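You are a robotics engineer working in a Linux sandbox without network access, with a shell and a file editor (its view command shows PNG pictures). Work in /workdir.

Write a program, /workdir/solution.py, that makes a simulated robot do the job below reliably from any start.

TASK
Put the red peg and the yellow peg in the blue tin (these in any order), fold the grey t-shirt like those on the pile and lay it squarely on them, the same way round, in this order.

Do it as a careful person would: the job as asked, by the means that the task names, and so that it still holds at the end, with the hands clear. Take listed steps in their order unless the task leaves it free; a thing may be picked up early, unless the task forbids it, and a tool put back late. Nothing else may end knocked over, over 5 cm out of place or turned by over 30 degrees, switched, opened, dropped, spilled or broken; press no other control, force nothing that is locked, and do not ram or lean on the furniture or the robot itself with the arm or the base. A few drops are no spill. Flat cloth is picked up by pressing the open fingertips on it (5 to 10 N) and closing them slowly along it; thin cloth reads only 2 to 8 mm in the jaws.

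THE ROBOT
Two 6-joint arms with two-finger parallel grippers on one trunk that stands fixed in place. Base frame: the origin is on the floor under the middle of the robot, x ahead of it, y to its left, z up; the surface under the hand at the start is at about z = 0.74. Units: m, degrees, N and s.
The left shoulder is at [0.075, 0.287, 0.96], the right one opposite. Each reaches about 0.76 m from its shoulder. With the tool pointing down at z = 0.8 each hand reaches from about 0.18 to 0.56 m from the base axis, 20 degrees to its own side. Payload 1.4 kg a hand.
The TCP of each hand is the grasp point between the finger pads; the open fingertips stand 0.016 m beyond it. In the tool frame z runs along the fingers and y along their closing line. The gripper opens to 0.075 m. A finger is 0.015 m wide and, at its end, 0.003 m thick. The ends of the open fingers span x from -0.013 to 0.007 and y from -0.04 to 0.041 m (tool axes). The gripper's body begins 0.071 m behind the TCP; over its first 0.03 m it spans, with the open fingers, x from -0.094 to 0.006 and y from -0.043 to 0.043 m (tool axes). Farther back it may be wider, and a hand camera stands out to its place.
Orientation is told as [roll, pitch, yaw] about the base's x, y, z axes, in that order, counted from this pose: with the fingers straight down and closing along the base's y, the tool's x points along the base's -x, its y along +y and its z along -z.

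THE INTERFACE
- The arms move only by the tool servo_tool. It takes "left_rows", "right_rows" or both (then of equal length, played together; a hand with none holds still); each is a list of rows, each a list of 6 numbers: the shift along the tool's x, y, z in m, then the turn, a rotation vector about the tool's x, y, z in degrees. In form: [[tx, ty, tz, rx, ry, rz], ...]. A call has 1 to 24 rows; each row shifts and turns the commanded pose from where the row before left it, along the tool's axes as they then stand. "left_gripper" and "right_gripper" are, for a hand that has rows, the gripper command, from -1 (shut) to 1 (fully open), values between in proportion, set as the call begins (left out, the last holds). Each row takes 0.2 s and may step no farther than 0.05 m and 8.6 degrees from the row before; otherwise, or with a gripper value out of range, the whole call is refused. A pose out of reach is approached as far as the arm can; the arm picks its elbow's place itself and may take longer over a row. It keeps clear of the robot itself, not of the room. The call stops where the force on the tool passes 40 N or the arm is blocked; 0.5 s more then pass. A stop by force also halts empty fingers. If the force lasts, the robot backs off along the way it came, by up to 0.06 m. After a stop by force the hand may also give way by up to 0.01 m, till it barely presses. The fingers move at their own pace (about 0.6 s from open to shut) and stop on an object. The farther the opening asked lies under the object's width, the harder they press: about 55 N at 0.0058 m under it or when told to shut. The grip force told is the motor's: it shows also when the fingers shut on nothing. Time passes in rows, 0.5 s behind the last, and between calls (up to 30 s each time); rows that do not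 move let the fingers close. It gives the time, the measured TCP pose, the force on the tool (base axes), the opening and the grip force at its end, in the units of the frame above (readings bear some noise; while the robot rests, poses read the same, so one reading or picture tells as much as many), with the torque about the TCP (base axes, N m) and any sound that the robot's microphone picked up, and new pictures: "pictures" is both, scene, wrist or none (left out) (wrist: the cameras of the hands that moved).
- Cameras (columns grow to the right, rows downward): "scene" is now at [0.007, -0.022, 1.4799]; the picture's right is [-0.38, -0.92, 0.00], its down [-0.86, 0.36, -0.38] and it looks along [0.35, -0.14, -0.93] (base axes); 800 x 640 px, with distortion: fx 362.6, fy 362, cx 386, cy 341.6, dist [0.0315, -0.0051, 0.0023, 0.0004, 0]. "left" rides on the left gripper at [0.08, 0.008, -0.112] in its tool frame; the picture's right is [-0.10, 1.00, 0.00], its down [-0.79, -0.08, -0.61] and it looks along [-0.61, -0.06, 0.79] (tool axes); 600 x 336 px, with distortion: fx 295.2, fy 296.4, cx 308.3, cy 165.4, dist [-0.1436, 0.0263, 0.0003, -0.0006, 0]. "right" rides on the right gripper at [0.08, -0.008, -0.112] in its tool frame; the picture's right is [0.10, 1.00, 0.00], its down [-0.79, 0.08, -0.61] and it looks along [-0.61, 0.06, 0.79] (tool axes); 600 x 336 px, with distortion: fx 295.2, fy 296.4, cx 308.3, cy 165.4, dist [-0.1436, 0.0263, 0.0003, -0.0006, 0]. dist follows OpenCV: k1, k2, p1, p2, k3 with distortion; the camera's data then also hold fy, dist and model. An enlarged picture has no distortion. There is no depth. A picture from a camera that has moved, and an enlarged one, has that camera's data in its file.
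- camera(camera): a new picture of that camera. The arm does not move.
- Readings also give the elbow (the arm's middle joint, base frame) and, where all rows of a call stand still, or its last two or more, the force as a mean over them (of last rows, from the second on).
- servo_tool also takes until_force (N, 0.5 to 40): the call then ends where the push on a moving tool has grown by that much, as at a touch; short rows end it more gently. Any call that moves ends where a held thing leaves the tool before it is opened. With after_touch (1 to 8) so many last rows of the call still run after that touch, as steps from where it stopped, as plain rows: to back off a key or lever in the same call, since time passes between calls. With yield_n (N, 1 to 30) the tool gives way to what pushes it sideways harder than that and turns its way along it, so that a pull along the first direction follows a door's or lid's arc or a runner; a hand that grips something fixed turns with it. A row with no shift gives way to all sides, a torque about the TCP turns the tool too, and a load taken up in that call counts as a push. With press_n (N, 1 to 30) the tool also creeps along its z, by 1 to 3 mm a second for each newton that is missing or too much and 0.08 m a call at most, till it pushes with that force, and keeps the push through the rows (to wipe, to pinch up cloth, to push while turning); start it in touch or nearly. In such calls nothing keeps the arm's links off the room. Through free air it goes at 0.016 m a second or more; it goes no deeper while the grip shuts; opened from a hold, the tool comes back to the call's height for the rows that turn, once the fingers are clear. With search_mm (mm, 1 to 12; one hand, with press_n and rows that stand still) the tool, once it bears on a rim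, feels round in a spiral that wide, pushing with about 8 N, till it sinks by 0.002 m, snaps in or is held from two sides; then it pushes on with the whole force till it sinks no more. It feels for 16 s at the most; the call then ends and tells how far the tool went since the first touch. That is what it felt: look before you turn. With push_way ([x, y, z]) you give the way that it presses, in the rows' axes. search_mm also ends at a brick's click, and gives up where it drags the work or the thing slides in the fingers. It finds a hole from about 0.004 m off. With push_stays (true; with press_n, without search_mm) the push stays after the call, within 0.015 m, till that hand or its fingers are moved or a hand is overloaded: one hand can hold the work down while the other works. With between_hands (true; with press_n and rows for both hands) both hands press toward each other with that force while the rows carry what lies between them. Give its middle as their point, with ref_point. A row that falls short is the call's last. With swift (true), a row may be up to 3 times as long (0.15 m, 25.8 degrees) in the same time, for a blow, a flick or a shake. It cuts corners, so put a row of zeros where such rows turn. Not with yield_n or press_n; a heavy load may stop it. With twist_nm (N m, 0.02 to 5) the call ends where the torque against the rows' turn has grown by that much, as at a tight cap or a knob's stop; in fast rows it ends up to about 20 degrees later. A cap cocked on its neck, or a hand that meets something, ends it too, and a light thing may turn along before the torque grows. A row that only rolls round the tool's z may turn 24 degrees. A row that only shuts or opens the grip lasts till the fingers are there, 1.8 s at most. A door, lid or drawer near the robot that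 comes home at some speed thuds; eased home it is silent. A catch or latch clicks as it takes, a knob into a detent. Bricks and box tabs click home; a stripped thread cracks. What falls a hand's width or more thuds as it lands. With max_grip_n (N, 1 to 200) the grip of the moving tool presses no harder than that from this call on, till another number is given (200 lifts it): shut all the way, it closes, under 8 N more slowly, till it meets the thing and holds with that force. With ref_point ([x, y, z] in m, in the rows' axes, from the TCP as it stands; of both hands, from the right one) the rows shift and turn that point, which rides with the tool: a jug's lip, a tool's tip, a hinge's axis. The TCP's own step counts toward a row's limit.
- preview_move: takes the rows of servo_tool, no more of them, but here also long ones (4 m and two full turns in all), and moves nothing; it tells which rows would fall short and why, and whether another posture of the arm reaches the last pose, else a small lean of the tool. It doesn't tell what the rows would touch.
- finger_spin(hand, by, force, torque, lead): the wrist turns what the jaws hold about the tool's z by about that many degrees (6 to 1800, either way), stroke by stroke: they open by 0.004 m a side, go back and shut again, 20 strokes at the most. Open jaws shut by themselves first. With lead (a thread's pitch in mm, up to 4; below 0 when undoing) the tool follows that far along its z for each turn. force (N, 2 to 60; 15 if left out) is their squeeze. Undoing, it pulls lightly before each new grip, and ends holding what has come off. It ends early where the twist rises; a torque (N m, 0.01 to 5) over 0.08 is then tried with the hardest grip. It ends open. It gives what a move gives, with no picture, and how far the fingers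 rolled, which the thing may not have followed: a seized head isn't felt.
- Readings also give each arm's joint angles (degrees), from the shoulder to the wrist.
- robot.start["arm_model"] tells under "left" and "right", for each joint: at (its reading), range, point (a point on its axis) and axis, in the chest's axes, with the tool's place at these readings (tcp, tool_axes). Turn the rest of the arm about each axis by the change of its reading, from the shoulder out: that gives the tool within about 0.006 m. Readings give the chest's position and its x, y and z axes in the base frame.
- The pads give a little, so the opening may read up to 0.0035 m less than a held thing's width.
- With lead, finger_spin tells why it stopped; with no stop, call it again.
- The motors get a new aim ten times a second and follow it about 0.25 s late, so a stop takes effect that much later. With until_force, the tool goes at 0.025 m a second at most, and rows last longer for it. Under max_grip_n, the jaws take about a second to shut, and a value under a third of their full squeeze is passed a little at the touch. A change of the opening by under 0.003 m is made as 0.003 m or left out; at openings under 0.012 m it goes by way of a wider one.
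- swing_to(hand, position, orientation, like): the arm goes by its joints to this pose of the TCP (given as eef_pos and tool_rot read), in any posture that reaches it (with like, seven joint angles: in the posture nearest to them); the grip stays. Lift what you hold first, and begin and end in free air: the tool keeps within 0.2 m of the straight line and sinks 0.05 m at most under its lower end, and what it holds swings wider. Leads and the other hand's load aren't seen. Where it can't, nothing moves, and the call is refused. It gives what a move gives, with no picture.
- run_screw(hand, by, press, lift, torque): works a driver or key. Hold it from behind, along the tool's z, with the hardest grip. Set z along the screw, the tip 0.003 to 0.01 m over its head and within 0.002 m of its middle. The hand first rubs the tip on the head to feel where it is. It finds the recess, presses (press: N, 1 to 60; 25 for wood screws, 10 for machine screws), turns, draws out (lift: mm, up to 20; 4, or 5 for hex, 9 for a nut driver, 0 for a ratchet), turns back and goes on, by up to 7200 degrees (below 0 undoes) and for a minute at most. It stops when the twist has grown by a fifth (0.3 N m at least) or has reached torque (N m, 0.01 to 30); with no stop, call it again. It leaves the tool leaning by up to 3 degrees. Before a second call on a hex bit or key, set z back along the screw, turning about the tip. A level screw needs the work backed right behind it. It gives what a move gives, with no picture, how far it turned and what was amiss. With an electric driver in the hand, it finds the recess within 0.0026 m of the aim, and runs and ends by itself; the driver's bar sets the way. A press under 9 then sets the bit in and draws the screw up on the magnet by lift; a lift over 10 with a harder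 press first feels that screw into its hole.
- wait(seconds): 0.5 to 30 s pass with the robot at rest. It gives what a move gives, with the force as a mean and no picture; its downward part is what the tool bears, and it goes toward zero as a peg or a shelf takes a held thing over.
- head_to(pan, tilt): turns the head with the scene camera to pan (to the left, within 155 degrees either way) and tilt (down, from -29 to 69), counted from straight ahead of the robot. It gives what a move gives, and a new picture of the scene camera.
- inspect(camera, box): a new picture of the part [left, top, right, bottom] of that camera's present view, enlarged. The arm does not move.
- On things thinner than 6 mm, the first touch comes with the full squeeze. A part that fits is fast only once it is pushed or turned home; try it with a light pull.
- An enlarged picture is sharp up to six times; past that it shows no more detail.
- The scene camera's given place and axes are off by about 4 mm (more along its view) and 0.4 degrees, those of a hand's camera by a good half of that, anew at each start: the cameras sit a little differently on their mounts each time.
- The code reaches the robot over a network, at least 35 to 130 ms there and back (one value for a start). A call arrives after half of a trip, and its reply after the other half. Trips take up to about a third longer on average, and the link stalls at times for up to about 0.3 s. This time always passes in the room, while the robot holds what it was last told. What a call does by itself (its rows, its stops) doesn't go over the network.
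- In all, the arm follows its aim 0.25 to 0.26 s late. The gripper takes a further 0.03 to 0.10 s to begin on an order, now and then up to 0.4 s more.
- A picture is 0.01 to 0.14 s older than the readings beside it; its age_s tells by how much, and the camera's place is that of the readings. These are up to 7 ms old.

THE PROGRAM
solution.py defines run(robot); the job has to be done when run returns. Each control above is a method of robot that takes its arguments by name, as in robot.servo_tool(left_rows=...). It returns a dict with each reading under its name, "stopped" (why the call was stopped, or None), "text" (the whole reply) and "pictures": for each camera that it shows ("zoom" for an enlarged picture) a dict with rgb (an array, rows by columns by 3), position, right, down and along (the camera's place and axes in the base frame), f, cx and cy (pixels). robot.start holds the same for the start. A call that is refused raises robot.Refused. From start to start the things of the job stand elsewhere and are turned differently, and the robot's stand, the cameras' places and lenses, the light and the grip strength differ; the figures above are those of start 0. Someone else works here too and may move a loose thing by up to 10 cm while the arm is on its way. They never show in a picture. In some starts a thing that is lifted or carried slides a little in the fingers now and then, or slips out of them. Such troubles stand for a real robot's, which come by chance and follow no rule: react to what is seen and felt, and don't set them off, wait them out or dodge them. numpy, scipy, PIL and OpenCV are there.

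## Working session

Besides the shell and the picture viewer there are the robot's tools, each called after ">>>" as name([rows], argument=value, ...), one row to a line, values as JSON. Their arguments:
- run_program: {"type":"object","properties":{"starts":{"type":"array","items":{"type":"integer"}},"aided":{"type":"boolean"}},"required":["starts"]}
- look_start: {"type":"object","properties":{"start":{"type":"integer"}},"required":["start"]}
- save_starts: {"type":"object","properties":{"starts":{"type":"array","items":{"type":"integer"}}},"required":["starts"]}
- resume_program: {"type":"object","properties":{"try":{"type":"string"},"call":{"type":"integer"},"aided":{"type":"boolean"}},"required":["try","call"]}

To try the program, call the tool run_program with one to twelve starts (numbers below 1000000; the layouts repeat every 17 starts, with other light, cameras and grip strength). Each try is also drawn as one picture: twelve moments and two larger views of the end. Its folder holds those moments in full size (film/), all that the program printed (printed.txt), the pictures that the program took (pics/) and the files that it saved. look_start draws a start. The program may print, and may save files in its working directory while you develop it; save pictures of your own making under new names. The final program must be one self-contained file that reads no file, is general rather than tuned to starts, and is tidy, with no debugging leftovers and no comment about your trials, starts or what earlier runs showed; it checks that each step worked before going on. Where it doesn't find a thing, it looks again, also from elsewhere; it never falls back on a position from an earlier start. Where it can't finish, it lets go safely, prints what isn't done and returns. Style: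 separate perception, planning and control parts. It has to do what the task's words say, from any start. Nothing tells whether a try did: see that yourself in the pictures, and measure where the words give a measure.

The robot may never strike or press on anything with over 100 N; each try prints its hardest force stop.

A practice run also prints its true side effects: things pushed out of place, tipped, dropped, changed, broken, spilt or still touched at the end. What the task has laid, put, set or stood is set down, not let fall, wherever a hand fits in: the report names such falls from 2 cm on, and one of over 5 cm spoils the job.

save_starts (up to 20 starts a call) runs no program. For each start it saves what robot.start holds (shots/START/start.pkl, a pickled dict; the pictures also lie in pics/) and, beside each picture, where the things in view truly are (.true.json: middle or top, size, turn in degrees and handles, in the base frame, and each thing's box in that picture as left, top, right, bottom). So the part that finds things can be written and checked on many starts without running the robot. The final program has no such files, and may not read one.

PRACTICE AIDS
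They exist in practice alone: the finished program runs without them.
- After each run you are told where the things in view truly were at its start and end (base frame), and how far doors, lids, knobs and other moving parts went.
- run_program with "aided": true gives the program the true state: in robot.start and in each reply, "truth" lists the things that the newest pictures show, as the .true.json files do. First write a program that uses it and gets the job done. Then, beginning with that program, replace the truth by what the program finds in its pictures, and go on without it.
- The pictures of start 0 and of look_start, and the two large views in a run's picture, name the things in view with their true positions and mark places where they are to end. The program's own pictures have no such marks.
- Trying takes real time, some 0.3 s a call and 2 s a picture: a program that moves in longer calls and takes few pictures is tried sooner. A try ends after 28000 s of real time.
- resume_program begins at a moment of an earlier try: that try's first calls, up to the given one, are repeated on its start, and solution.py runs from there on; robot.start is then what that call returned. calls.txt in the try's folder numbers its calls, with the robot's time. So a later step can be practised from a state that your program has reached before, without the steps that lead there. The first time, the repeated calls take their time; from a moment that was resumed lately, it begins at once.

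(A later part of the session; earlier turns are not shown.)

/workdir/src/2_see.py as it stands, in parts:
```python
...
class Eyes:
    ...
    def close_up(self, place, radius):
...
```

```bash
cd /workdir && cat src/3_plan.py src/4_act.py
```

```text
# ======================================================================================
# Planning
# ======================================================================================

UPPER_ARM, FOREARM, ELBOW_OFFSET = 0.264, 0.2522, 13.8
WRIST_LINK, WRIST_TO_TCP = 0.074, np.array([0.044, 0, 0.1663])
HAND_CAMERA = np.array([0.08, 0, -0.112])
HAND_CORNERS = np.array([(x, y, z) for x in (-0.094, 0.006) for y in (-0.043, 0.043)
                         for z in (-0.071, -0.1)])
TRAVEL_HEIGHT = 0.85
GOOD_MARGIN = 10


def azimuth(hand, point):
    return heading(np.asarray(point)[:2] - SHOULDER[hand][:2])


def sag(hand, tip):
    """How far a stretched arm hangs below its readings."""
    return np.array([0, 0, -0.03 * max(0.0, distance(tip, SHOULDER[hand]) - 0.3)])


def grid(*ranges):
    return [values.ravel() for values in np.meshgrid(*ranges, indexing="ij")]


def reach_margin(hand, tcp, axes):
    """The least of the mm left to the arm's full stretch and the degrees left to a joint's stop."""
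    wrist = tcp - axes @ WRIST_TO_TCP - SHOULDER[hand]
    radius = np.linalg.norm(wrist[..., :2], axis=-1)
    outward = at_height(wrist[..., :2] / radius[..., None], 0)
    fingers, back = axes[..., 2], -axes[..., 0]
    pitch = np.arctan2(-(fingers * outward).sum(-1), -fingers[..., 2])
    sideways = np.arcsin(np.clip(np.cross(outward, fingers)[..., 2], -1, 1))
    ahead = np.cos(pitch)[..., None] * outward - np.sin(pitch)[..., None] * [0, 0, 1]
    roll = np.arctan2((back * np.cross(ahead, fingers)).sum(-1), (back * ahead).sum(-1))
    out, up = radius + WRIST_LINK * np.sin(pitch) - 0.02, wrist[..., 2] + WRIST_LINK * np.cos(pitch)
    span = np.hypot(out, up)

    def angle_between(a, b, opposite):
        return np.arccos(np.clip((a * a + b * b - opposite ** 2) / (2 * a * b), -1, 1))

    shoulder = np.degrees(np.arctan2(out, up) - angle_between(UPPER_ARM, span, FOREARM))
    elbow = 180 - np.degrees(angle_between(UPPER_ARM, FOREARM, span)) + ELBOW_OFFSET
    bend = 180 + np.degrees(pitch) - shoulder - elbow
    return np.min([1000 * (UPPER_ARM + FOREARM - span), 175 - elbow, 88 - np.abs(bend),
                   88 - np.abs(np.degrees(sideways)), 118 - np.abs(np.degrees(roll))], axis=0)


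def clearance(tcp, axes):
    """How far the hand's body and camera keep from the table and from the robot's plate."""
    parts = np.vstack([HAND_CAMERA, HAND_CORNERS])
    radii = np.r_[0.035, np.full(len(HAND_CORNERS), 0.015)]
    points = tcp[..., None, :] + np.einsum("...ij,kj->...ki", axes, parts)
    beyond_plate = np.max([points[..., 0] - PLATE_FRONT, points[..., 2] - PLATE_TOP,
                           np.abs(points[..., 1]) - PLATE_HALF_WIDTH], axis=0)
    return (np.minimum(beyond_plate, points[..., 2] - TABLE) - radii).min(axis=-1)


def shortfall(hand, tcp, axes, margin=GOOD_MARGIN):
    """By how much poses miss being well within reach and clear of the plate; zero if they don't."""
    return (np.maximum(0, margin - reach_margin(hand, tcp, axes))
            + 1000 * np.maximum(0, -clearance(tcp, axes)))


def hand_pose(hand, tip, yaw, tilt, roll=0.0, level=False):
    """The workable pose with the fingertips at tip that is nearest to these angles.

    With level, the roll is kept, so that both fingertips meet the cloth.
    """
    tip = np.asarray(tip, float)
    turns, tilts, rolls = grid(np.arange(-45, 46, 5), np.arange(-12, 49, 2),
                               [0] if level else np.arange(-32, 33, 4))
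    axes = tool_axes(yaw + turns, tilt + tilts, roll + rolls)
    cost = ((turns / 12) ** 2 + (tilts / 12) ** 2 + (rolls / 10) ** 2
            + shortfall(hand, tip - tip_offset(axes), axes))
    return Pose(tip, axes[np.argmin(cost)])


def within_reach(hand, pose):
    """The pose, drawn towards the shoulder as far as needed."""
    inward = -0.004 * at_height(direction(azimuth(hand, pose.tip)), 0)
    while distance(pose.tip, SHOULDER[hand]) > 0.3 and reach_margin(hand, pose.tcp, pose.axes) < 4:
        pose = pose.shifted(inward)
    return pose


def route(hand, start, goal, height=TRAVEL_HEIGHT, steps=8):
    """A way up to a free height, round the shoulder and down to the goal."""
    def polar(pose):
        bearing = azimuth(hand, pose.tip)
        yaw, tilt, roll = pose.angles
        return np.array([bearing, distance(pose.tip, SHOULDER[hand]), max(pose.tip[2], height),
                         wrap(yaw - bearing), tilt, roll])

    poses = []
    for bearing, radius, z, yaw, tilt, roll in np.linspace(polar(start), polar(goal), steps + 1):
        tip = at_height(SHOULDER[hand][:2] + radius * direction(bearing), z)
        poses.append(within_reach(hand, Pose(tip, tool_axes(bearing + yaw, tilt, roll))))
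    return poses + [goal]


# Where the arms hide nothing from the scene camera.
PARKED = {"left": Pose(np.array([0.25, 0.42, 0.985]), tool_axes(20, 10)),
          "right": Pose(np.array([0.07, -0.57, 0.965]), tool_axes(-88, 10))}


# ---------------------------------------------------------------------------- pegs

@dataclass(frozen=True)
class HeldPeg:
    """A peg's middle and its axes (along, across, up), in the tool frame."""
    middle: np.ndarray
    axes: np.ndarray

    @staticmethod
    def taken(peg, pose):
        yaw = pose.angles[0]
        along = direction(yaw + wrap(peg.yaw - yaw, 180))
        lengthwise = at_height(direction(yaw), 0)
        reach = (peg.origin - pose.tcp[:2]) @ along
        middle = reach * lengthwise + [0, 0, TABLE + PEG_SIZE[2] / 2 - pose.tcp[2]]
        axes = np.array([lengthwise, np.cross([0, 0, 1], lengthwise), [0, 0, 1]])
        return HeldPeg(middle @ pose.axes, axes @ pose.axes)

    @property
    def corners(self):
        signs = np.transpose(grid((-1, 1), (-1, 1), (-1, 1)))
        return self.middle + (signs * PEG_SIZE / 2) @ self.axes

    def slid(self, by):
        return HeldPeg(self.middle + by * self.axes[0], self.axes)


def plan_peg_grasp(hand, peg, tin):
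    """A grasp across the peg; the farther the tin, the flatter, and the nearer to one end."""
    far = distance(tin.origin, SHOULDER[hand])
    tilt = np.interp(far, [0.5, 0.6, 0.7], [10, 22, 30])
    from_middle = np.interp(far, [0.6, 0.74], [0, 0.022])
    yaws, tilts, rolls = grid((peg.yaw, peg.yaw + 180), np.arange(0, 41, 2), np.arange(-20, 21, 4))
    axes = tool_axes(yaws, tilts, rolls)
    fingers = axes[:, :, 2]
    beyond = fingers[:, :2] * (PEG_SIZE[2] / 2 - 0.003) / -fingers[:, 2:]
    tips = at_height(peg.origin - from_middle * direction(yaws).T + beyond, TABLE + 0.003)
    tcp = tips - tip_offset(axes)
    best = np.argmin(((tilts - tilt) / 12) ** 2 + (rolls / 5) ** 2
                     + (wrap(yaws - azimuth(hand, peg.origin)) / 60) ** 2
                     + shortfall(hand, tcp, axes) + shortfall(hand, tcp + [0, 0, 0.04], axes, 2))
    return Pose(tips[best], axes[best])


def plan_peg_release(hand, tin, held, lane):
    """The pose that brings the held peg lowest and clearest into the tin; lane picks its half."""
    turns, tilts, nearer, aside = grid(np.arange(-45, 46, 5), np.arange(8, 65, 2),
                                       np.arange(0, 0.03, 0.004), np.arange(0, 0.017, 0.004))
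    yaws = azimuth(hand, tin.origin) + turns
    axes = tool_axes(yaws, tilts)
    along, across = direction(yaws).T, direction(yaws + 90).T
    spots = tin.origin - nearer[:, None] * along + lane * aside[:, None] * across
    footprint = np.stack([spots + a * PEG_SIZE[0] / 2 * along + b * PEG_SIZE[1] / 2 * across
                          for a in (-1, 1) for b in (-1, 1)], axis=1)
    room = (TIN_INSIDE / 2 - np.abs(tin.to_own(footprint))).min(axis=(1, 2))

    fingers = np.transpose(grid([0.007], [-0.016, 0.016], np.arange(0.016, -0.07, -0.006)))
    tcp = at_height(spots, TIN_FLOOR) - axes @ held.middle
    points = tcp[:, None] + np.einsum("nij,kj->nki", axes, np.vstack([held.corners, fingers]))
    inside = (np.abs(tin.to_own(points)) < TIN_INSIDE / 2 - 0.002).all(axis=-1)
    fall = (np.where(inside, TIN_FLOOR, TIN_RIM) + 0.004 - points[..., 2]).max(axis=1)
    fall += np.maximum(0, -0.008 - clearance(tcp + fall[:, None] * [0, 0, 1], axes))
    tcp[:, 2] += fall
    stretch = np.maximum(0, 6 - reach_margin(hand, tcp, axes))
    best = np.argmax(1000 * (np.minimum(room, 0.013) + 0.25 * aside - 0.15 * fall) - stretch)
    return Pose(tcp[best] + tip_offset(axes[best]), axes[best])


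# ---------------------------------------------------------------------------- folding

# Where the sides are pinched, in the shirt's frame (left side).
SLEEVE_GRIP, HEM_GRIP = np.array([0.37, 0.262]), np.array([0.03, 0.173])
SIDE_OPENING, EDGE_OPENING = 0.04, 0.055
GATHERED = 0.014            # the cloth is held this far inside the middle of a pinch
FOLD_ANGLES = (30, 60, 90, 120, 150, 170)


def plan_work_place(shirt, tin):
    """Where the shirt is to lie for folding: both hands reach both sides, clear of the tin."""
    fold = FOLDED_SIZE[1] / 2
    sleeve_v = SLEEVE_GRIP[1] - GATHERED - 2 * fold
    reached = (("left", (SLEEVE_GRIP[0], -sleeve_v)), ("left", HEM_GRIP * [1, -1]),
               ("right", (SLEEVE_GRIP[0], sleeve_v)))
    nearest = max(PLATE_FRONT + 0.065, shirt.origin[0] - 0.02)
    options = []
    for x, y in zip(*grid(nearest + np.arange(0, 0.021, 0.005), np.arange(-0.2, 0.1, 0.005))):
        place = Frame(np.array([x, y]), 0.0)
        cost = sum(max(0, distance(place.to_base(point), SHOULDER[hand]) - 0.58) ** 2
                   for hand, point in reached)
        pull = place.origin - shirt.origin
        cost += 3 * max(0, 2.2 * pull[0] - pull[1]) ** 2     # a pull at the side must go sideways
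        if tin is not None:
            corners = place.to_own(tin_shell(tin))
            strip = Box(np.array([SHIRT_LENGTH / 2 - 0.01, -0.2]), 0, np.array([SHIRT_LENGTH - 0.02, 0.4 + 2 * fold]))
            cost += 100 * max(0, 0.025 - signed_distance(strip.polygon, corners).min()) ** 2
        options.append((cost, place))
    return min(options, key=lambda option: option[0])[1]


def hanging_loss(height, tautness=0.12):
    """How much nearer than its length a dragged cloth's edge is when it is held that high."""
    length = np.sqrt(height ** 2 + 2 * tautness * height)
    return length - tautness * np.arcsinh(length / tautness)


def flap_arc(shirt, grip, fold_v, angles):
    """The points through which a pinched spot of the shirt passes over the fold line."""
    side = np.sign(fold_v)
    radius = abs(grip[1]) - GATHERED - abs(fold_v)
    return [at_height(shirt.to_base([grip[0], fold_v + side * radius * direction(angle)[0]]),
                      TABLE + 0.006 + 0.87 * radius * direction(angle)[1]) for angle in angles]


def hand_path(hand, tips, first, last):
    """Poses through tips, with the hand's angles going over from first to last."""
    angles = np.linspace(first, last, len(tips) + 1)[1:]
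    return [hand_pose(hand, tip, *wanted) for tip, wanted in zip(tips, angles)]


def plan_left_fold(shirt, place, pinches):
    """Lift the left side, drag the shirt to its place by it, and fold it in."""
    fold = FOLDED_SIZE[1] / 2
    jobs = {"left": (SLEEVE_GRIP, 0.115, (-15, 28, 0), (-30, 40, 0)),
            "right": (HEM_GRIP, 0.04, (5, -5, 35), (5, -5, 45))}
    paths = {}
    for hand, (grip, height, dragging, laying) in jobs.items():
        held = grip - [0, GATHERED + hanging_loss(height)]
        start, end = shirt.to_base(held + [0, GATHERED]), place.to_base(held)
        drag = at_height(np.linspace(start, end, 3), TABLE + height)
        arc = flap_arc(place, grip, fold, FOLD_ANGLES[2:])
        paths[hand] = (hand_path(hand, drag, pinches[hand].angles, dragging)
                       + hand_path(hand, arc, dragging, laying))
    return paths


def plan_right_fold(shirt, left_fold, pinches):
    """Fold the right side in, so that the strip is as wide as the shirts of the pile."""
    jobs = {"right": (SLEEVE_GRIP, (30, 40, 0)), "left": (HEM_GRIP, (-10, 5, -35))}
    paths = {}
    for hand, (grip, laying) in jobs.items():
        left = np.interp(grip[0], [0, NECK], left_fold)
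        fold = np.clip(left - FOLDED_SIZE[1], -0.125, -0.095)
        arc = flap_arc(shirt, grip, fold, FOLD_ANGLES)
        paths[hand] = hand_path(hand, arc, pinches[hand].angles, laying)
    return paths


def edge_pinch(hand, point, outward, tilt, inside=0.012):
    """A pinch over a thick edge: one finger on the table outside it and one on the cloth."""
    bearing = azimuth(hand, point)
    yaw = bearing + wrap(heading(outward) + 90 - bearing, 180)
    outer_finger = np.sign(direction(yaw + 90) @ outward)
    tip = at_height(point - inside * outward, TABLE + 0.008)
    return hand_pose(hand, tip, yaw, tilt, -7 * outer_finger, level=True)


def plan_both_hands(frame, profile, half_span, angles):
    """Paths side by side along a frame's u; profile and the left hand's angles go by waypoint."""
    return {hand: [hand_pose(hand, at_height(frame.to_base([u, side * half_span]), z),
                             side * yaw + frame.yaw, tilt, side * roll)
                   for (u, z), (yaw, tilt, roll) in zip(profile, angles)]
            for hand, side in SIDE.items()}


# ======================================================================================
# Control
# ======================================================================================

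class Arms:
    """Moves the hands. Poses are true ones: the readings' known error is allowed for."""

    MOST_ROWS = 24

    def __init__(self, robot):
        self.robot, self.reply = robot, robot.start
        self.error = {hand: np.zeros(3) for hand in SIDE}

    def reading(self, hand):
        roll, pitch, yaw = self.reply[hand + "_tool_rot"]
        axes = tool_axes(yaw, -pitch, roll)
        return Pose(np.array(self.reply[hand + "_eef_pos"]) + tip_offset(axes), axes)

    def pose(self, hand):
        read = self.reading(hand)
        return read.shifted(self.error[hand] + sag(hand, read.tip))

    def opening(self, hand):
        return self.reply[hand + "_grip_width"]

    def holds(self, hand):
        return self.opening(hand) > 0.0008

    def correct(self, hand, shift):
        """Take note that the fingertips truly lie that far from where they are read."""
        read = self.reading(hand)
        self.error[hand] = shift - sag(hand, read.tip)

    def look(self, hand):
        return Picture(self.robot.camera(camera=hand)["pictures"][hand])

    def _play(self, rows, grips, **options):
        grips = {hand + "_gripper": float(np.clip(2 * width / FULL_OPENING - 1, -1, 1))
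                 for hand, width in (grips or {}).items()}
        for first in range(0, len(next(iter(rows.values()))), self.MOST_ROWS):
            part = {hand + "_rows": rows[hand][first:first + self.MOST_ROWS] for hand in rows}
            self.reply = self.robot.servo_tool(**part, **grips, **options)
            if self.reply["stopped"]:
                raise Setback(f"a move was stopped ({self.reply['stopped']})")

    def follow(self, paths, step=0.025, turn=7.0, grips=None, rest=0, **options):
        """Move the hands through their poses together, from where they have truly got to."""
        now = {hand: self.reading(hand) for hand in paths}
        rows = {hand: [] for hand in paths}
        for goals in zip(*paths.values()):
            goals = {hand: goal.shifted(-self.error[hand] - sag(hand, goal.tip))
                     for hand, goal in zip(paths, goals)}
            count = int(np.ceil(max(max(np.linalg.norm(goal.tcp - now[hand].tcp) / step,
                                        np.linalg.norm(now[hand].turn_to(goal)) / turn, 1)
                                    for hand, goal in goals.items())))
            for hand, goal in goals.items():
                poses = [now[hand].towards(goal, share) for share in np.linspace(0, 1, count + 1)]
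                rows[hand] += [np.r_[(b.tcp - a.tcp) @ a.axes, a.turn_to(b)].tolist()
                               for a, b in zip(poses, poses[1:])]
            now = goals
        self._play({hand: rows[hand] + [[0] * 6] * rest for hand in rows}, grips, **options)
        for hand, path in paths.items():
            if np.linalg.norm(self.pose(hand).tip - path[-1].tip) > 0.04:
                raise Setback(f"the {hand} hand did not get where it was sent")

    def go(self, goals, **options):
        self.follow({hand: [goal] for hand, goal in goals.items()}, **options)

    def settle(self, goals):
        """Take out what the soft joints have left of the way to the goals."""
        if any(np.linalg.norm(self.pose(hand).tip - goal.tip) > 0.003 for hand, goal in goals.items()):
            self.go(goals)

    def stay(self, hands, rows=1, grips=None, **options):
        self._play({hand: [[0] * 6] * rows for hand in hands}, grips, **options)

    def travel(self, goals, height=TRAVEL_HEIGHT, step=0.04, grips=None):
        paths = {hand: route(hand, self.pose(hand), goal, height) for hand, goal in goals.items()}
        self.follow(paths, step=step, turn=8.0, grips=grips)

    def park(self):
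        self.error = {hand: np.zeros(3) for hand in SIDE}
        away = {hand: pose for hand, pose in PARKED.items()
                if np.linalg.norm(self.pose(hand).tip - pose.tip) > 0.03}
        if away:
            self.travel(away)

    def pressing(self, hand, force):
        """The options of a call that keeps the hand pressed down."""
        return {"press_n": force, "push_way": (-self.reading(hand).axes[2]).tolist()}

    def touch_down(self, hand, pose, force):
        """Bring the fingertips down on what lies at the pose, till they sink no more."""
        self.go({hand: pose.raised(0.004)}, rest=3, **self.pressing(hand, force))
        for _ in range(4):
            before = self.pose(hand).tip[2]
            self.stay([hand], 2, **self.pressing(hand, force))
            if before - self.pose(hand).tip[2] < 0.003:
                return
        raise Setback(f"the {hand} hand found nothing to press on")

    def pinch(self, hand, pose, opening):
        """Press the open fingertips on cloth and close them along it; tell whether they hold."""
        self.go({hand: pose.raised(0.012)}, grips={hand: opening}, rest=1)
        self.touch_down(hand, pose, 7)
        self.error[hand][2] += TABLE + 0.003 - self.pose(hand).tip[2]
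        for width in (0.03, 0.012):
            if width < opening - 0.015:
                self.stay([hand], grips={hand: width}, **self.pressing(hand, 7))
        self.stay([hand], grips={hand: 0})
        return self.holds(hand)

    def let_go(self, aways, opening=0.028):
        """Open the hands and draw them out of the cloth, each its own way."""
        self.stay(aways, grips={hand: opening for hand in aways})
        paths = {}
        for hand, away in aways.items():
            out = self.pose(hand).shifted(at_height(away, 0.008))
            paths[hand] = [within_reach(hand, out), within_reach(hand, out.raised(0.06))]
        self.follow(paths)

    def push_along(self, hand, path, force=6):
        """Press the open fingertips on a bundle and take it along the path over the table."""
        self.travel({hand: path[0].raised(0.025)}, grips={hand: FULL_OPENING})
        self.touch_down(hand, path[0], force)
        sunk = self.pose(hand).tip[2] - path[0].tip[2]
        self.follow({hand: [pose.raised(sunk) for pose in path[1:]]}, step=0.015, turn=6.0,
                    **self.pressing(hand, force))
        self.go({hand: within_reach(hand, self.pose(hand).raised(0.06))})
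```

```bash
cd /workdir && cat src/5_job.py dev/cfg.py dev/hook.py dev/mk.sh dev/util.py dev/show.py dev/topv.py
```

```text
# ======================================================================================
# The job
# ======================================================================================

class Job:
    """The steps of the job. Each looks before it acts and checks what came of it."""

    PEG_HAND = "left"

    def __init__(self, robot):
        self.arms, self.eyes = Arms(robot), Eyes(robot)
        self.tin = None         # the inside of the tin
        self.shirt = None       # the frame at the shirt's hem, while its sides are folded
        self.bundle = None      # the shirt's rectangle after that, with u towards the collar
        self.pile = None

    def survey(self, name, finder, place=None, radius=0.35):
        self.arms.park()
        return self.eyes.find(name, finder, place, radius)

    # ------------------------------------------------------------------------ pegs

    def locate_tin(self):
        rough = self.tin or self.survey("blue tin", find_tin)
        self.tin = self.survey("blue tin", find_tin, rough.origin, 0.22)

    def peg_is_stowed(self, colour):
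        self.locate_tin()
        return peg_is_in_tin(self.eyes.close_up(self.tin.origin, 0.15), colour, self.tin)

    def stow_peg(self, colour, lane):
        for _ in range(4):
            if self.peg_is_stowed(colour):
                return
            try:
                self.set_peg_down(colour, self.pick_peg(colour), lane)
            except Setback as setback:
                print(f"{colour} peg: {setback}")
                self.make_safe()
        if not self.peg_is_stowed(colour):
            raise Setback(f"the {colour} peg is not in the tin")

    def pick_peg(self, colour):
        hand, arms = self.PEG_HAND, self.arms
        name = colour + " peg"
        peg = self.survey(name, lambda picture: find_peg(picture, colour),
                          (self.tin.origin + [0.2, 0.1]) / 2, 0.35)
        for _ in range(3):
            grasp = plan_peg_grasp(hand, peg, self.tin)
            arms.travel({hand: grasp.raised(0.045)}, height=TABLE + 0.07, grips={hand: 0.04})
            seen = find_peg(arms.look(hand), colour)
            if seen is None:
                raise Setback("it is not under the hand")
            aside = abs(peg.to_own(seen.origin)[1]) + 0.001 * abs(wrap(seen.yaw - peg.yaw, 180))
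            peg, moved = seen, aside > 0.03 or distance(seen.origin, peg.origin) > 0.03
            if not moved:
                break
        grasp = plan_peg_grasp(hand, peg, self.tin)
        arms.go({hand: grasp.raised(0.02)}, rest=1)
        arms.touch_down(hand, grasp, 3)
        if arms.pose(hand).tip[2] > TABLE + 0.02:
            raise Setback("a finger came down on something")
        arms.error[hand][2] += TABLE - arms.pose(hand).tip[2]
        arms.go({hand: arms.pose(hand).raised(0.004)})
        arms.stay([hand], grips={hand: 0})
        if arms.opening(hand) < 0.005:
            raise Setback("the fingers missed it")
        return HeldPeg.taken(peg, arms.pose(hand))

    def set_peg_down(self, colour, held, lane):
        hand, arms = self.PEG_HAND, self.arms
        tin, height = self.tin, TIN_RIM + 0.025
        for _ in range(3):
            yaw, tilt, _ = plan_peg_release(hand, tin, held, lane).angles
            lookout = hand_pose(hand, at_height(tin.origin - 0.125 * direction(yaw), height),
                                yaw, tilt - 12)
            arms.travel({hand: lookout}, height=height, step=0.03)
            picture, read = arms.look(hand), arms.reading(hand)
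            if arms.opening(hand) < 0.005:
                raise Setback("it slipped out of the fingers")
            slid = peg_in_hand(picture, colour, read.tcp + read.axes @ held.middle, read.axes @ held.axes[0])
            held = held.slid(slid or 0)
            seen = tin_from_hand(picture, read.tip, tin)
            if seen is None:
                raise Setback("the tin is not ahead of the hand")
            tin, moved = seen, distance(seen.origin, tin.origin) > 0.035
            if not moved:
                break
        arms.error[hand][:2] = 0
        release = plan_peg_release(hand, tin, held, lane)
        lowest = (release.tcp + held.corners @ release.axes.T)[:, 2].min()
        above = release.raised(max(0, TIN_RIM + 0.012 - min(lowest, release.tip[2])))
        arms.go({hand: above})
        arms.go({hand: release}, step=0.012)
        arms.settle({hand: release})
        arms.stay([hand], grips={hand: arms.opening(hand) + 0.012})
        arms.go({hand: within_reach(hand, above.shifted(-0.01 * release.axes[:, 2]))})
        arms.travel({hand: lookout.raised(0.06)})

    # ------------------------------------------------------------------------ cloth

    def take_hold(self, pinches, opening, outline, radius):
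        """Pinch the cloth at these poses, after setting each hand right by what its camera shows."""
        arms = self.arms
        arms.travel({hand: within_reach(hand, pose.raised(0.04)) for hand, pose in pinches.items()},
                    grips={hand: opening for hand in pinches})
        for hand in pinches:
            error = hand_error(arms.look(hand), arms.reading(hand).tip, outline, radius)
            if error is not None:
                arms.correct(hand, error)
        for hand, pose in pinches.items():
            inward = at_height(direction(heading(outline.middle - pose.tip[:2])), 0)
            if not any(arms.pinch(hand, pose.shifted(deeper * inward), opening)
                       for deeper in (0, 0.005, 0.012)):
                raise Setback(f"the {hand} hand got no hold of the shirt")

    def carry(self, paths, step=0.02):
        self.arms.follow(paths, step=step)
        for hand in paths:
            if not self.arms.holds(hand):
                raise Setback(f"the shirt slipped out of the {hand} hand")

    def lay(self, paths, aways, step=0.02):
        self.carry(paths, step)
        self.arms.settle({hand: path[-1] for hand, path in paths.items()})
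        self.arms.let_go(aways)

    def side_pinches(self, side, hands, angles):
        """The pinches at the sleeve and at the hem of one side of the shirt."""
        return {hand: hand_pose(hand, at_height(self.shirt.to_base(grip * [1, side]), TABLE),
                                *wanted, level=True)
                for hand, grip, wanted in zip(hands, (SLEEVE_GRIP, HEM_GRIP), angles)}

    def fold_left_side(self):
        rough, _ = self.survey("flat shirt", find_flat_shirt)
        self.shirt, outline = self.survey("flat shirt", find_flat_shirt,
                                          rough.to_base([SHIRT_LENGTH / 2, 0]), 0.4)
        place = plan_work_place(self.shirt, self.tin)
        pinches = self.side_pinches(1, ("left", "right"), ((-18, 20), (0, -25)))
        self.take_hold(pinches, SIDE_OPENING, outline, 0.4)
        paths = plan_left_fold(self.shirt, place, pinches)
        self.shirt = place
        self.lay(paths, {hand: place.axes[1] * -0.02 for hand in SIDE})

    def fold_right_side(self):
        self.shirt, outline, left_fold = self.survey(
            "half-folded shirt", lambda picture: find_half_folded_shirt(picture, self.shirt),
            self.shirt.to_base([SHIRT_LENGTH / 2, -0.05]), 0.38)
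        pinches = self.side_pinches(-1, ("right", "left"), ((15, 22), (-45, 20)))
        self.take_hold(pinches, SIDE_OPENING, outline, 0.4)
        middle = self.shirt.to_base([NECK / 2, left_fold.mean() - FOLDED_SIZE[1] / 2])
        self.bundle = Box(middle, self.shirt.yaw, np.array([NECK, FOLDED_SIZE[1]]))
        self.lay(plan_right_fold(self.shirt, left_fold, pinches),
                 {hand: self.shirt.axes[1] * 0.02 for hand in SIDE})

    def locate_bundle(self, z=TABLE + 3 * LAYER):
        self.bundle, outline = self.survey(
            "folded shirt", lambda picture: find_bundle(picture, self.bundle, z),
            self.bundle.origin, self.bundle.size[0] / 2 + 0.16)
        return outline

    def fold_hem_up(self):
        outline = self.locate_bundle(TABLE + 2 * LAYER)
        strip = self.bundle
        hem, half_span = -strip.size[0] / 2, strip.size[1] / 2 - 0.03
        pinches = {hand: edge_pinch(hand, strip.to_base([hem, side * half_span]), -strip.axes[0], 25, 0.008)
                   for hand, side in SIDE.items()}
        self.take_hold(pinches, 0.045, outline, 0.35)
        height = 0.27
        self.carry(plan_both_hands(strip, [(hem + 0.01, TABLE + h) for h in (0.05, 0.16, height)],
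                                   half_span, [(-85, 25, 0)] * 3), step=0.025)
        expected = hem + 0.01 + NECK - hanging_loss(height, 0.06)
        neck = find_neck(self.eyes.close_up(strip.to_base([expected, 0]), 0.2), strip)
        if neck is None or abs(neck - expected) > 0.06:
            neck = expected
        end = neck + SHIRT_LENGTH - NECK - 0.03
        reach = FOLDED_SIZE[0] - 0.025
        profile = [(end - reach * (1 + direction(angle)[0]), TABLE + 0.015 + 0.9 * reach * direction(angle)[1])
                   for angle in (90, 115, 140, 160, 176)]
        self.bundle = Box(strip.to_base([neck + SHIRT_LENGTH - NECK - FOLDED_SIZE[0] / 2, 0]),
                          strip.yaw, FOLDED_SIZE)
        self.lay(plan_both_hands(strip, profile, half_span, np.linspace((-85, 25, 0), (-65, 27, 0), 5)),
                 {hand: strip.axes[0] * 0.02 for hand in SIDE}, step=0.025)

    def turn_round(self):
        """Turn the bundle on the table till its fold is the far edge."""
        self.locate_bundle()
        for _ in range(3):
            bundle = self.bundle
            hand = min(SIDE, key=lambda hand: distance(bundle.origin, SHOULDER[hand]))
            turn = wrap(180 - bundle.yaw)
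            if abs(turn) < 15:
                return
            if abs(turn) > 150:
                turn = -SIDE[hand] * ((-SIDE[hand] * turn) % 360)
            goal = np.array([0.42, -0.07 if hand == "right" else 0.02])
            stroke = turn + np.sign(turn) * min(12, 0.3 * abs(turn))
            first = azimuth(hand, (bundle.origin + goal) / 2) - stroke / 2
            path = [Pose(at_height(bundle.origin + min(1, 2 * share) * (goal - bundle.origin), TABLE + 0.015),
                         tool_axes(first + share * stroke)) for share in np.linspace(0, 1, 9)]
            self.arms.push_along(hand, path)
            self.bundle = Box(goal, 180.0, bundle.size)
            self.locate_bundle()
        raise Setback("the folded shirt did not turn round")

    def turn_over(self):
        """Lift the bundle by the corners of its fold and lay it down towards the robot, face up."""
        outline = self.locate_bundle()
        bundle = self.bundle
        pinches = {}
        for hand, side in SIDE.items():
            outward = direction(bundle.yaw + 180 + 45 * side)
            pinches[hand] = edge_pinch(hand, outline.extreme(outward), outward, 15)
        self.take_hold(pinches, EDGE_OPENING, outline, 0.2)
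        half_span = distance(*(self.arms.pose(hand).tip for hand in SIDE)) / 2
        lane = Frame(np.array([0, np.clip(bundle.origin[1], -0.12, -0.04)]), 0.0)
        edge = max(PLATE_FRONT + 0.1, find_table_edge(self.eyes.overview, lane.origin[1]) + 0.04)
        start = bundle.origin[0] + bundle.size[0] / 2
        up = [(start - 0.01, 0.06), (start, 0.17), (edge + 0.31, 0.3)]
        down = [(edge + 0.29, 0.275), (edge + 0.22, 0.195), (edge + 0.14, 0.12), (edge + 0.06, 0.05), (edge, 0.025)]
        for profile, last in ((up, False), (down, True)):
            paths = plan_both_hands(lane, [(x, TABLE + h) for x, h in profile], half_span,
                                    [(-42, 18, 0)] * len(profile))
            if last:
                self.bundle = Box(lane.to_base([edge - 0.015 + bundle.size[0] / 2, 0]), 0.0, bundle.size)
                self.lay(paths, {hand: 0.017 * direction(135 * side) for hand, side in SIDE.items()})
            else:
                self.carry(paths, step=0.025)

    def locate_pile(self):
        def finder(picture):
            return find_pile(picture, self.bundle.origin)
        rough = self.pile or self.survey("pile", finder, self.bundle.origin - [0, 0.25], 0.5)[0]
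        self.pile, outline = self.survey("pile", finder, rough.origin, 0.28)
        return outline

    def bring_beside_pile(self):
        """Slide the bundle to where its diagonal is in line with the pile's."""
        hand = "right"
        self.locate_pile()
        goal = self.pile.to_base(FOLDED_SIZE + 0.01)
        for _ in range(3):
            self.locate_bundle()
            bundle = self.bundle
            turn = wrap(self.pile.yaw - bundle.yaw)
            if distance(bundle.origin, goal) < 0.035 and abs(turn) < 12:
                return
            yaw, tilt, _ = hand_pose(hand, at_height(goal, TABLE + 0.04), azimuth(hand, goal), 10, level=True).angles
            own = self.pile.to_own(bundle.origin)
            corner = self.pile.to_base([max(own[0], FOLDED_SIZE[0]), max(own[1], FOLDED_SIZE[1] + 0.02)])
            stops = [bundle.origin, (corner + (bundle.origin + goal) / 2) / 2,
                     goal + 0.012 * direction(heading(goal - bundle.origin))]
            path = [hand_pose(hand, at_height(stop, TABLE + 0.015), yaw - turn * (1 - share), tilt, level=True)
                    for stop, share in zip(stops, (0, 0.5, 1))]
            self.arms.push_along(hand, path, force=5)
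            self.bundle = Box(goal, self.pile.yaw, bundle.size)

    def draw_onto_pile(self):
        """Draw the bundle onto the pile along their common diagonal, by its near corner."""
        hand, pile = "right", self.pile
        outline = self.locate_bundle()
        bundle = self.bundle
        outward = direction(heading(bundle.corner((-1, -1)) - bundle.origin))
        pinch = edge_pinch(hand, outline.extreme(outward), outward, 10)
        self.take_hold({hand: pinch}, EDGE_OPENING, outline, 0.2)
        pull = direction(heading(pile.to_base(-bundle.size) - pile.origin))
        end = pile.to_base(-bundle.size / 2) - 0.022 * pull
        start = pinch.tip[:2] + 0.025 * pull
        tips = at_height(np.linspace(start, end, 4), PILE_TOP + 0.022)
        path = hand_path(hand, tips, pinch.angles, (heading(pull) + 90, 25, 8))
        self.bundle = Box(pile.origin, pile.yaw, bundle.size)
        self.lay({hand: path}, {hand: 0.017 * pull}, step=0.015)

    # ------------------------------------------------------------------------ all of it

    def make_safe(self):
        """Set down what the hands hold, let go of it and park."""
        arms = self.arms
        holding = [hand for hand in SIDE if arms.holds(hand) and arms.opening(hand) < 0.024]
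        try:
            for hand in holding:
                pose = arms.pose(hand)
                arms.go({hand: pose.raised(min(0, TABLE + 0.02 - pose.tip[2]))})
        except Setback:
            pass
        arms.let_go({hand: np.zeros(2) for hand in SIDE}, opening=0.04)
        arms.park()

    def steps(self):
        return (("put the red peg in the tin", lambda: self.stow_peg("red", 1)),
                ("put the yellow peg in the tin", lambda: self.stow_peg("yellow", -1)),
                ("fold the shirt's left side in", self.fold_left_side),
                ("fold its right side in", self.fold_right_side),
                ("fold its hem up", self.fold_hem_up),
                ("turn it round", self.turn_round),
                ("turn it face up", self.turn_over),
                ("bring it beside the pile", self.bring_beside_pile),
                ("lay it on the pile", self.draw_onto_pile))


def run(robot):
    job = Job(robot)
    steps = job.steps()
    for index, (_, step) in enumerate(steps):
        try:
            step()
        except (Setback, robot.Refused) as setback:
            print(f"Stopped: {setback}. Not done: {'; '.join(name for name, _ in steps[index:])}.")
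            job.make_safe()
            return
    job.arms.park()
TRACE="find_peg find_tin peg_is_in_tin tin_from_hand peg_in_hand plan_peg_grasp plan_peg_release hand_error find_flat_shirt find_half_folded_shirt find_bundle find_pile find_neck plan_work_place find_table_edge"
WATCH=("red peg","yellow peg","peg tin")
STEPS=(0,1)
def SETUP(job): pass
def FINISH(job): pass


# ---------------------------------------------------------------- DEV HOOK
import pickle, traceback, time as _time
np.set_printoptions(precision=4, suppress=True, linewidth=220)
_LOG = open("log.txt", "w")
def log(*a): print(*a, file=_LOG, flush=True)
def short(v):
    if isinstance(v, Box): return f"Box({v.origin},{v.yaw:.1f},{v.size})"
    if isinstance(v, Frame): return f"Frame({v.origin},{v.yaw:.1f})"
    if isinstance(v, Outline): return f"Outline(area {v.area:.4f})"
    if isinstance(v, Pose): return f"Pose({v.tip},{np.round(v.angles)})"
    if isinstance(v, tuple): return "(" + ", ".join(map(short, v)) + ")"
    return str(v)
def traced(name):
    f = globals()[name]
    def g(*a, **k):
        r = f(*a, **k); log(f"   > {name}: {short(r)}"); return r
    globals()[name] = g
for _n in TRACE.split(): traced(_n)
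class Proxy:
    def __init__(s, r): s.r = r; s.start = r.start; s.Refused = r.Refused; s.n = 0; s.truth = None; s.pics = []
    def __getattr__(s, name):
        def call(**k):
            r = getattr(s.r, name)(**k); s.n += 1
            o = f"{s.n:3d} {r.get('clock', 0):6.1f} {name[:5]}"
            if name == "servo_tool":
                for h in SIDE:
                    if h + "_rows" in k:
                        a = tool_axes(r[h + "_tool_rot"][2], -r[h + "_tool_rot"][1], r[h + "_tool_rot"][0])
                        p = Pose(np.array(r[h + "_eef_pos"]) + tip_offset(a), a)
                        o += f" {h[0]}{len(k[h + '_rows'])} {np.round(p.tip, 3)} {np.round(p.angles)} F{np.round(r[h + '_ft_force'])} w{r[h + '_grip_width'] * 1000:.1f} g{r[h + '_grasp_force']:.0f}"
                if "press_n" in k: o += " P"
            for c in r.get("pictures", {}): o += " pic:" + c
            log(o, r.get("stopped") or "")
            for l in r["text"].split("\n"):
                if l and not l.startswith(("left_", "right_", "clock", "chest", "head", "left joints", "right joints", "stops so", "stopped in")) and name == "servo_tool": log("      !", l[:250])
            if r.get("truth") and ("scene" in r["pictures"] or "zoom" in r["pictures"]):
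                t = [(t["name"], t.get("own_corners"), t.get("neck"), t.get("top_z")) if t["name"] == "grey t-shirt" else (t["name"], t.get("centre", t.get("top")), t["yaw"], t.get("tilt")) for t in r["truth"] if t["name"] in WATCH]
                if t != s.truth: log("      T", *t)
                s.truth = t
            return r
        return call
def run(robot):
    robot = Proxy(robot); job = Job(robot)
    SETUP(job)
    for i, (name, step) in enumerate(job.steps()):
        if i not in STEPS: continue
        log(f"== {i} {name}; after call {robot.n}; tin={short(job.tin)} shirt={short(job.shirt)} bundle={short(job.bundle)} pile={short(job.pile)}")
        try: step()
        except (Setback, robot.Refused) as e:
            log("SETBACK", e); print("SETBACK", name, e); break
        except Exception:
            log(traceback.format_exc()); print("CRASH", traceback.format_exc()[-600:]); break
    log(f"== end; after call {robot.n}; tin={short(job.tin)} shirt={short(job.shirt)} bundle={short(job.bundle)} pile={short(job.pile)}")
    job.arms.park(); FINISH(job)
cd /workdir
if [ "$1" = final ]; then cat src/[1-5]_*.py > solution.py; else cat src/[1-5]_*.py dev/cfg.py dev/hook.py > solution.py; fi
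python -m py_compile solution.py
import numpy as np, cv2, pickle, json, glob
def load(png):
    d=json.load(open(png[:-4]+'.json')); d['rgb']=cv2.imread(png)[:,:,::-1].copy()
    for k in ('position','right','down','along'): d[k]=np.array(d[k])
    return d
def project(p,P):
    P=np.asarray(P,float)-p['position']
    x=P@p['right']; y=P@p['down']; z=P@p['along']
    z=np.where(z>1e-3,z,np.nan)
    x=x/z;y=y/z
    k1,k2,p1,p2,k3=p.get('dist',[0]*5) if p.get('dist') is not None else [0]*5
    r2=x*x+y*y; g=1+k1*r2+k2*r2*r2+k3*r2**3
    xd=x*g+2*p1*x*y+p2*(r2+2*x*x); yd=y*g+p1*(r2+2*y*y)+2*p2*x*y
    u=p['f']*xd+p['cx']; v=p.get('fy',p['f'])*yd+p['cy']
    bad=r2>3
    return np.stack([np.where(bad,np.nan,u),np.where(bad,np.nan,v)],-1)
def ray(p,uv):
    K=np.array([[p['f'],0,p['cx']],[0,p.get('fy',p['f']),p['cy']],[0,0,1.]])
    n=cv2.undistortPoints(np.array(uv,float).reshape(-1,1,2),K,np.array(p.get('dist',[0]*5),float)).reshape(-1,2)
    return n[:,:1]*p['right']+n[:,1:]*p['down']+p['along']
def onplane(p,uv,z):
    d=ray(p,uv); return p['position']+d*((z-p['position'][2])/d[:,2:3])
def top(p,z=0.743,x=(0.1,0.85),y=(-0.8,0.35),res=0.00125,grid=True):
    xs=np.arange(x[1],x[0],-res); ys=np.arange(y[1],y[0],-res)
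    Y,X=np.meshgrid(ys,xs)
    uv=np.nan_to_num(project(p,np.stack([X,Y,X*0+z],-1)),nan=-10).astype(np.float32)
    im=cv2.remap(p['rgb'],uv[...,0],uv[...,1],cv2.INTER_LINEAR)[:,:,::-1].copy()
    if grid:
        for gx in np.arange(np.ceil(x[0]*10)/10,x[1],0.1):
            r=int(round((x[1]-gx)/res)); cv2.putText(im,'%.1f'%gx,(0,r),0,0.4,(0,255,255),1)
            for gy in np.arange(np.ceil(y[0]*10)/10,y[1],0.1):
                c=int(round((y[1]-gy)/res)); cv2.drawMarker(im,(c,r),(0,255,255),0,5,1)
        for gy in np.arange(np.ceil(y[0]*10)/10,y[1],0.1):
            c=int(round((y[1]-gy)/res)); cv2.putText(im,'%.1f'%gy,(c-12,10),0,0.4,(0,255,255),1)
    return im
def sheet(ims,cols,w=None):
    if w: ims=[cv2.resize(i,(w,int(i.shape[0]*w/i.shape[1])),interpolation=cv2.INTER_AREA) for i in ims]
    H=max(i.shape[0] for i in ims); W=max(i.shape[1] for i in ims)
    rows=(len(ims)+cols-1)//cols
    o=np.zeros((rows*H,cols*W,3),np.uint8)
    for k,i in enumerate(ims): o[k//cols*H:k//cols*H+i.shape[0],k%cols*W:k%cols*W+i.shape[1]]=i
    return o
import sys; sys.path.insert(0,'/workdir/dev')
from util import *
# usage: show.py run pattern cols width
run=sys.argv[1]
if run=='last': run=sorted(glob.glob('/workdir/runs/*'))[-1]
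elif not run.startswith('/'): run=glob.glob(f'/workdir/runs/{run}_*')[0]
fs=[]
for pat in sys.argv[2].split(','): fs+=sorted(glob.glob(f'{run}/pics/*{pat}.png'))
fs=[f for f in fs if not f.split('/')[-1].startswith('000')]
ims=[]
for f in fs:
    i=cv2.imread(f); cv2.putText(i,f.split('/')[-1][:-4],(5,22),0,0.8,(0,255,255),2); ims.append(i)
cv2.imwrite('/workdir/tmp/a.png',sheet(ims,int(sys.argv[3]),int(sys.argv[4])))
import sys; sys.path.insert(0,'/workdir/dev')
from util import *
# usage: topv.py run z x0 x1 y0 y1 [n last zooms] [cols]
run=sys.argv[1]
run=sorted(glob.glob('/workdir/runs/*'))[-1] if run=='last' else glob.glob(f'/workdir/runs/{run}_*')[0]
z,x0,x1,y0,y1=map(float,sys.argv[2:7]); n=int(sys.argv[7]) if len(sys.argv)>7 else 1
ims=[]
for f in sorted(glob.glob(run+'/pics/*zoom.png'))[-n:]:
    i=top(load(f),z,(x0,x1),(y0,y1),res=0.001); cv2.putText(i,f.split('/')[-1][:-4],(5,32),0,0.6,(0,255,255),1); ims.append(i)
cv2.imwrite('/workdir/tmp/a.png',sheet(ims,int(sys.argv[8]) if len(sys.argv)>8 else min(n,2)))
```

```bash
cd /workdir && cat > dev/cfg.py <<'EOF'
TRACE="hand_error find_flat_shirt find_half_folded_shirt find_bundle find_pile find_neck plan_work_place find_table_edge"
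WATCH=("grey t-shirt","folded grey t-shirt","peg tin")
STEPS=range(9)
def SETUP(job): pass
def FINISH(job): job.eyes.close_up(np.array([0.4,-0.4]),0.35)
EOF
sh dev/mk.sh
```

```text
(no output)
```

>>> run_program(starts=[0,3,7,8], aided=true)

```text
start 0: the program ran to its end; ended at 286 s after 155 calls; force stops 0; side effects: none; picture: runs/027_start0/film.png
truly, at the start (base frame, m): red peg middle [0.343, 0.074, 0.748], turned -112.0 degrees; peg tin top [0.628, 0.171, 0.744], turned -102.0 degrees; yellow peg middle [0.43, 0.079, 0.748], turned -90.0 degrees; grey t-shirt middle [0.444, -0.18, 0.742], its own corners (two of the hem, then the upper outer ends) [[0.184, -0.362, 0.742], [0.184, 0.002, 0.743], [0.571, 0.095, 0.743], [0.571, -0.455, 0.743]], the middle of its top edge [0.668, -0.18, 0.742], 100% lying open; hessian middle [0.332, 0.334, 0.759], its own corners [[0.314, 0.443, 0.743], [0.346, 0.346, 0.743], [0.417, 0.236, 0.743], [0.229, 0.319, 0.743]], 35% lying open; folded grey t-shirt middle [0.317, -0.538, 0.771], turned -91.0 degrees
truly, at the end (base frame, m): red peg middle [0.637, 0.196, 0.752], turned -1.0 degrees; peg tin top [0.628, 0.171, 0.744], turned -102.0 degrees; yellow peg middle [0.635, 0.164, 0.752], turned -17.0 degrees; grey t-shirt middle [0.337, -0.078, 0.751], its own corners (two of the hem, then the upper outer ends) [[0.413, 0.073, 0.741], [0.453, -0.191, 0.749], [0.401, -0.066, 0.745], [0.365, -0.106, 0.744]], the middle of its top edge [0.451, -0.039, 0.742], 33% lying open; hessian middle [0.332, 0.334, 0.759], its own corners [[0.314, 0.443, 0.743], [0.346, 0.346, 0.743], [0.417, 0.236, 0.743], [0.229, 0.319, 0.743]], 35% lying open; folded grey t-shirt middle [0.317, -0.538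, 0.771], turned -91.0 degrees; folded grey t-shirt middle [0.326, -0.547, 0.75], turned -93.0 degrees; short fence middle [0.53, 0.37, 0.758], turned -90.0 degrees; long fence middle [0.495, 0.635, 0.759], turned -90.0 degrees; short fence middle [0.58, 0.37, 0.758], turned -90.0 degrees; long fence middle [0.545, 0.635, 0.758], turned -90.0 degrees
SETBACK turn it face up the left hand did not get where it was sent

start 3: the program ran to its end; ended at 119 s after 72 calls; force stops 0; side effects: none; picture: runs/027_start3/film.png
truly, at the start (base frame, m): red peg middle [0.313, 0.151, 0.748], turned -85.0 degrees; peg tin top [0.655, 0.287, 0.744], turned -95.0 degrees; yellow peg middle [0.406, 0.149, 0.748], turned -92.0 degrees; grey t-shirt middle [0.444, -0.08, 0.742], its own corners (two of the hem, then the upper outer ends) [[0.184, -0.262, 0.742], [0.184, 0.102, 0.743], [0.571, 0.195, 0.743], [0.571, -0.355, 0.743]], the middle of its top edge [0.668, -0.08, 0.742], 100% lying open; hessian middle [0.332, 0.434, 0.759], its own corners [[0.314, 0.543, 0.743], [0.346, 0.446, 0.743], [0.417, 0.336, 0.743], [0.229, 0.419, 0.743]], 35% lying open; short fence middle [0.53, 0.47, 0.758], turned -90.0 degrees; blue tin middle [0.655, 0.287, 0.757], turned -95.0 degrees; short fence middle [0.58, 0.47, 0.758], turned -90.0 degrees
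truly, at the end (base frame, m): red peg middle [0.681, 0.302, 0.752], turned -19.0 degrees; peg tin top [0.667, 0.287, 0.744], turned -95.0 degrees; yellow peg middle [0.673, 0.272, 0.752], turned -13.0 degrees; grey t-shirt middle [0.465, -0.046, 0.745], its own corners (two of the hem, then the upper outer ends) [[0.199, -0.183, 0.742], [0.227, 0.048, 0.767], [0.596, -0.018, 0.761], [0.58, -0.295, 0.742]], the middle of its top edge [0.685, -0.024, 0.742], 78% lying open; hessian middle [0.332, 0.434, 0.759], its own corners [[0.314, 0.543, 0.743], [0.346, 0.446, 0.743], [0.417, 0.336, 0.743], [0.229, 0.419, 0.743]], 35% lying open; folded grey t-shirt middle [0.34, -0.455, 0.771], turned -88.0 degrees; folded grey t-shirt middle [0.349, -0.461, 0.75], turned -91.0 degrees; short fence middle [0.53, 0.47, 0.758], turned -90.0 degrees; short fence middle [0.58, 0.47, 0.758], turned -90.0 degrees
SETBACK fold its right side in the right hand did not get where it was sent

start 7: the program ran to its end; ended at 120 s after 75 calls; force stops 0; side effects: none; picture: runs/027_start7/film.png
truly, at the start (base frame, m): red peg middle [0.335, 0.014, 0.748], turned -121.0 degrees; peg tin top [0.688, 0.079, 0.744], turned -115.0 degrees; yellow peg middle [0.402, 0.022, 0.748], turned -86.0 degrees; grey t-shirt middle [0.444, -0.23, 0.742], its own corners (two of the hem, then the upper outer ends) [[0.184, -0.412, 0.742], [0.184, -0.048, 0.743], [0.571, 0.045, 0.743], [0.571, -0.505, 0.743]], the middle of its top edge [0.668, -0.23, 0.742], 100% lying open; long fence middle [0.495, 0.585, 0.759], turned -90.0 degrees; hessian middle [0.332, 0.284, 0.759], its own corners [[0.314, 0.393, 0.743], [0.346, 0.296, 0.743], [0.417, 0.186, 0.743], [0.229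, 0.269, 0.743]], 35% lying open; long fence middle [0.545, 0.585, 0.758], turned -90.0 degrees; short fence middle [0.53, 0.32, 0.758], turned -90.0 degrees; short fence middle [0.58, 0.32, 0.758], turned -90.0 degrees; casting frame leaflet middle [0.734, 0.505, 0.873], turned -90.0 degrees; folded grey t-shirt middle [0.359, -0.607, 0.771], turned -99.0 degrees; folded grey t-shirt middle [0.367, -0.623, 0.75], turned -101.0 degrees
truly, at the end (base frame, m): red peg middle [0.694, 0.093, 0.752], turned -27.0 degrees; peg tin top [0.688, 0.079, 0.744], turned -115.0 degrees; yellow peg middle [0.69, 0.061, 0.752], turned -28.0 degrees; grey t-shirt middle [0.472, -0.17, 0.744], its own corners (two of the hem, then the upper outer ends) [[0.207, -0.313, 0.742], [0.237, -0.083, 0.769], [0.607, -0.163, 0.757], [0.591, -0.421, 0.742]], the middle of its top edge [0.691, -0.148, 0.742], 81% lying open; hessian middle [0.332, 0.284, 0.759], its own corners [[0.314, 0.393, 0.743], [0.346, 0.296, 0.743], [0.417, 0.186, 0.743], [0.229, 0.269, 0.743]], 35% lying open; folded grey t-shirt middle [0.359, -0.607, 0.771], turned -99.0 degrees; folded grey t-shirt middle [0.367, -0.623, 0.75], turned -101.0 degrees; long fence middle [0.495, 0.585, 0.759], turned -90.0 degrees; short fence middle [0.53, 0.32, 0.758], turned -90.0 degrees; long fence middle [0.545, 0.585, 0.758], turned -90.0 degrees; short fence middle [0.58, 0.32, 0.758], turned -90.0 degrees
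SETBACK fold its right side in the right hand did not get where it was sent

start 8: the program ran to its end; ended at 112 s after 71 calls; force stops 0; side effects: red peg was let fall 3 cm into its place; picture: runs/027_start8/film.png
truly, at the start (base frame, m): red peg middle [0.429, 0.123, 0.748], turned -99.0 degrees; peg tin top [0.797, 0.155, 0.744], turned -57.0 degrees; yellow peg middle [0.501, 0.135, 0.748], turned -89.0 degrees; grey t-shirt middle [0.544, -0.13, 0.742], its own corners (two of the hem, then the upper outer ends) [[0.284, -0.312, 0.742], [0.284, 0.052, 0.743], [0.671, 0.145, 0.743], [0.671, -0.405, 0.743]], the middle of its top edge [0.768, -0.13, 0.742], 100% lying open; hessian middle [0.432, 0.384, 0.759], its own corners [[0.414, 0.493, 0.743], [0.446, 0.396, 0.743], [0.517, 0.286, 0.743], [0.329, 0.369, 0.743]], 35% lying open
truly, at the end (base frame, m): red peg middle [0.795, 0.142, 0.752], turned -9.0 degrees; peg tin top [0.796, 0.154, 0.744], turned -57.0 degrees; yellow peg middle [0.799, 0.172, 0.752], turned 10.0 degrees; grey t-shirt middle [0.523, -0.05, 0.744], its own corners (two of the hem, then the upper outer ends) [[0.259, -0.193, 0.742], [0.283, 0.042, 0.764], [0.646, -0.032, 0.763], [0.641, -0.304, 0.742]], the middle of its top edge [0.745, -0.032, 0.742], 83% lying open; hessian middle [0.432, 0.384, 0.759], its own corners [[0.414, 0.493, 0.743], [0.446, 0.396, 0.743], [0.517, 0.286, 0.743], [0.329, 0.369, 0.743]], 35% lying open; folded grey t-shirt middle [0.411, -0.484, 0.771], turned -96.0 degrees; folded grey t-shirt middle [0.419, -0.498, 0.75], turned -98.0 degrees; short fence middle [0.63, 0.42, 0.758], turned -90.0 degrees
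SETBACK fold its right side in a move was stopped (stopped in row 23 (left hand): the arm was blocked (arm near the other arm); the commanded pose is now the measured one)
```

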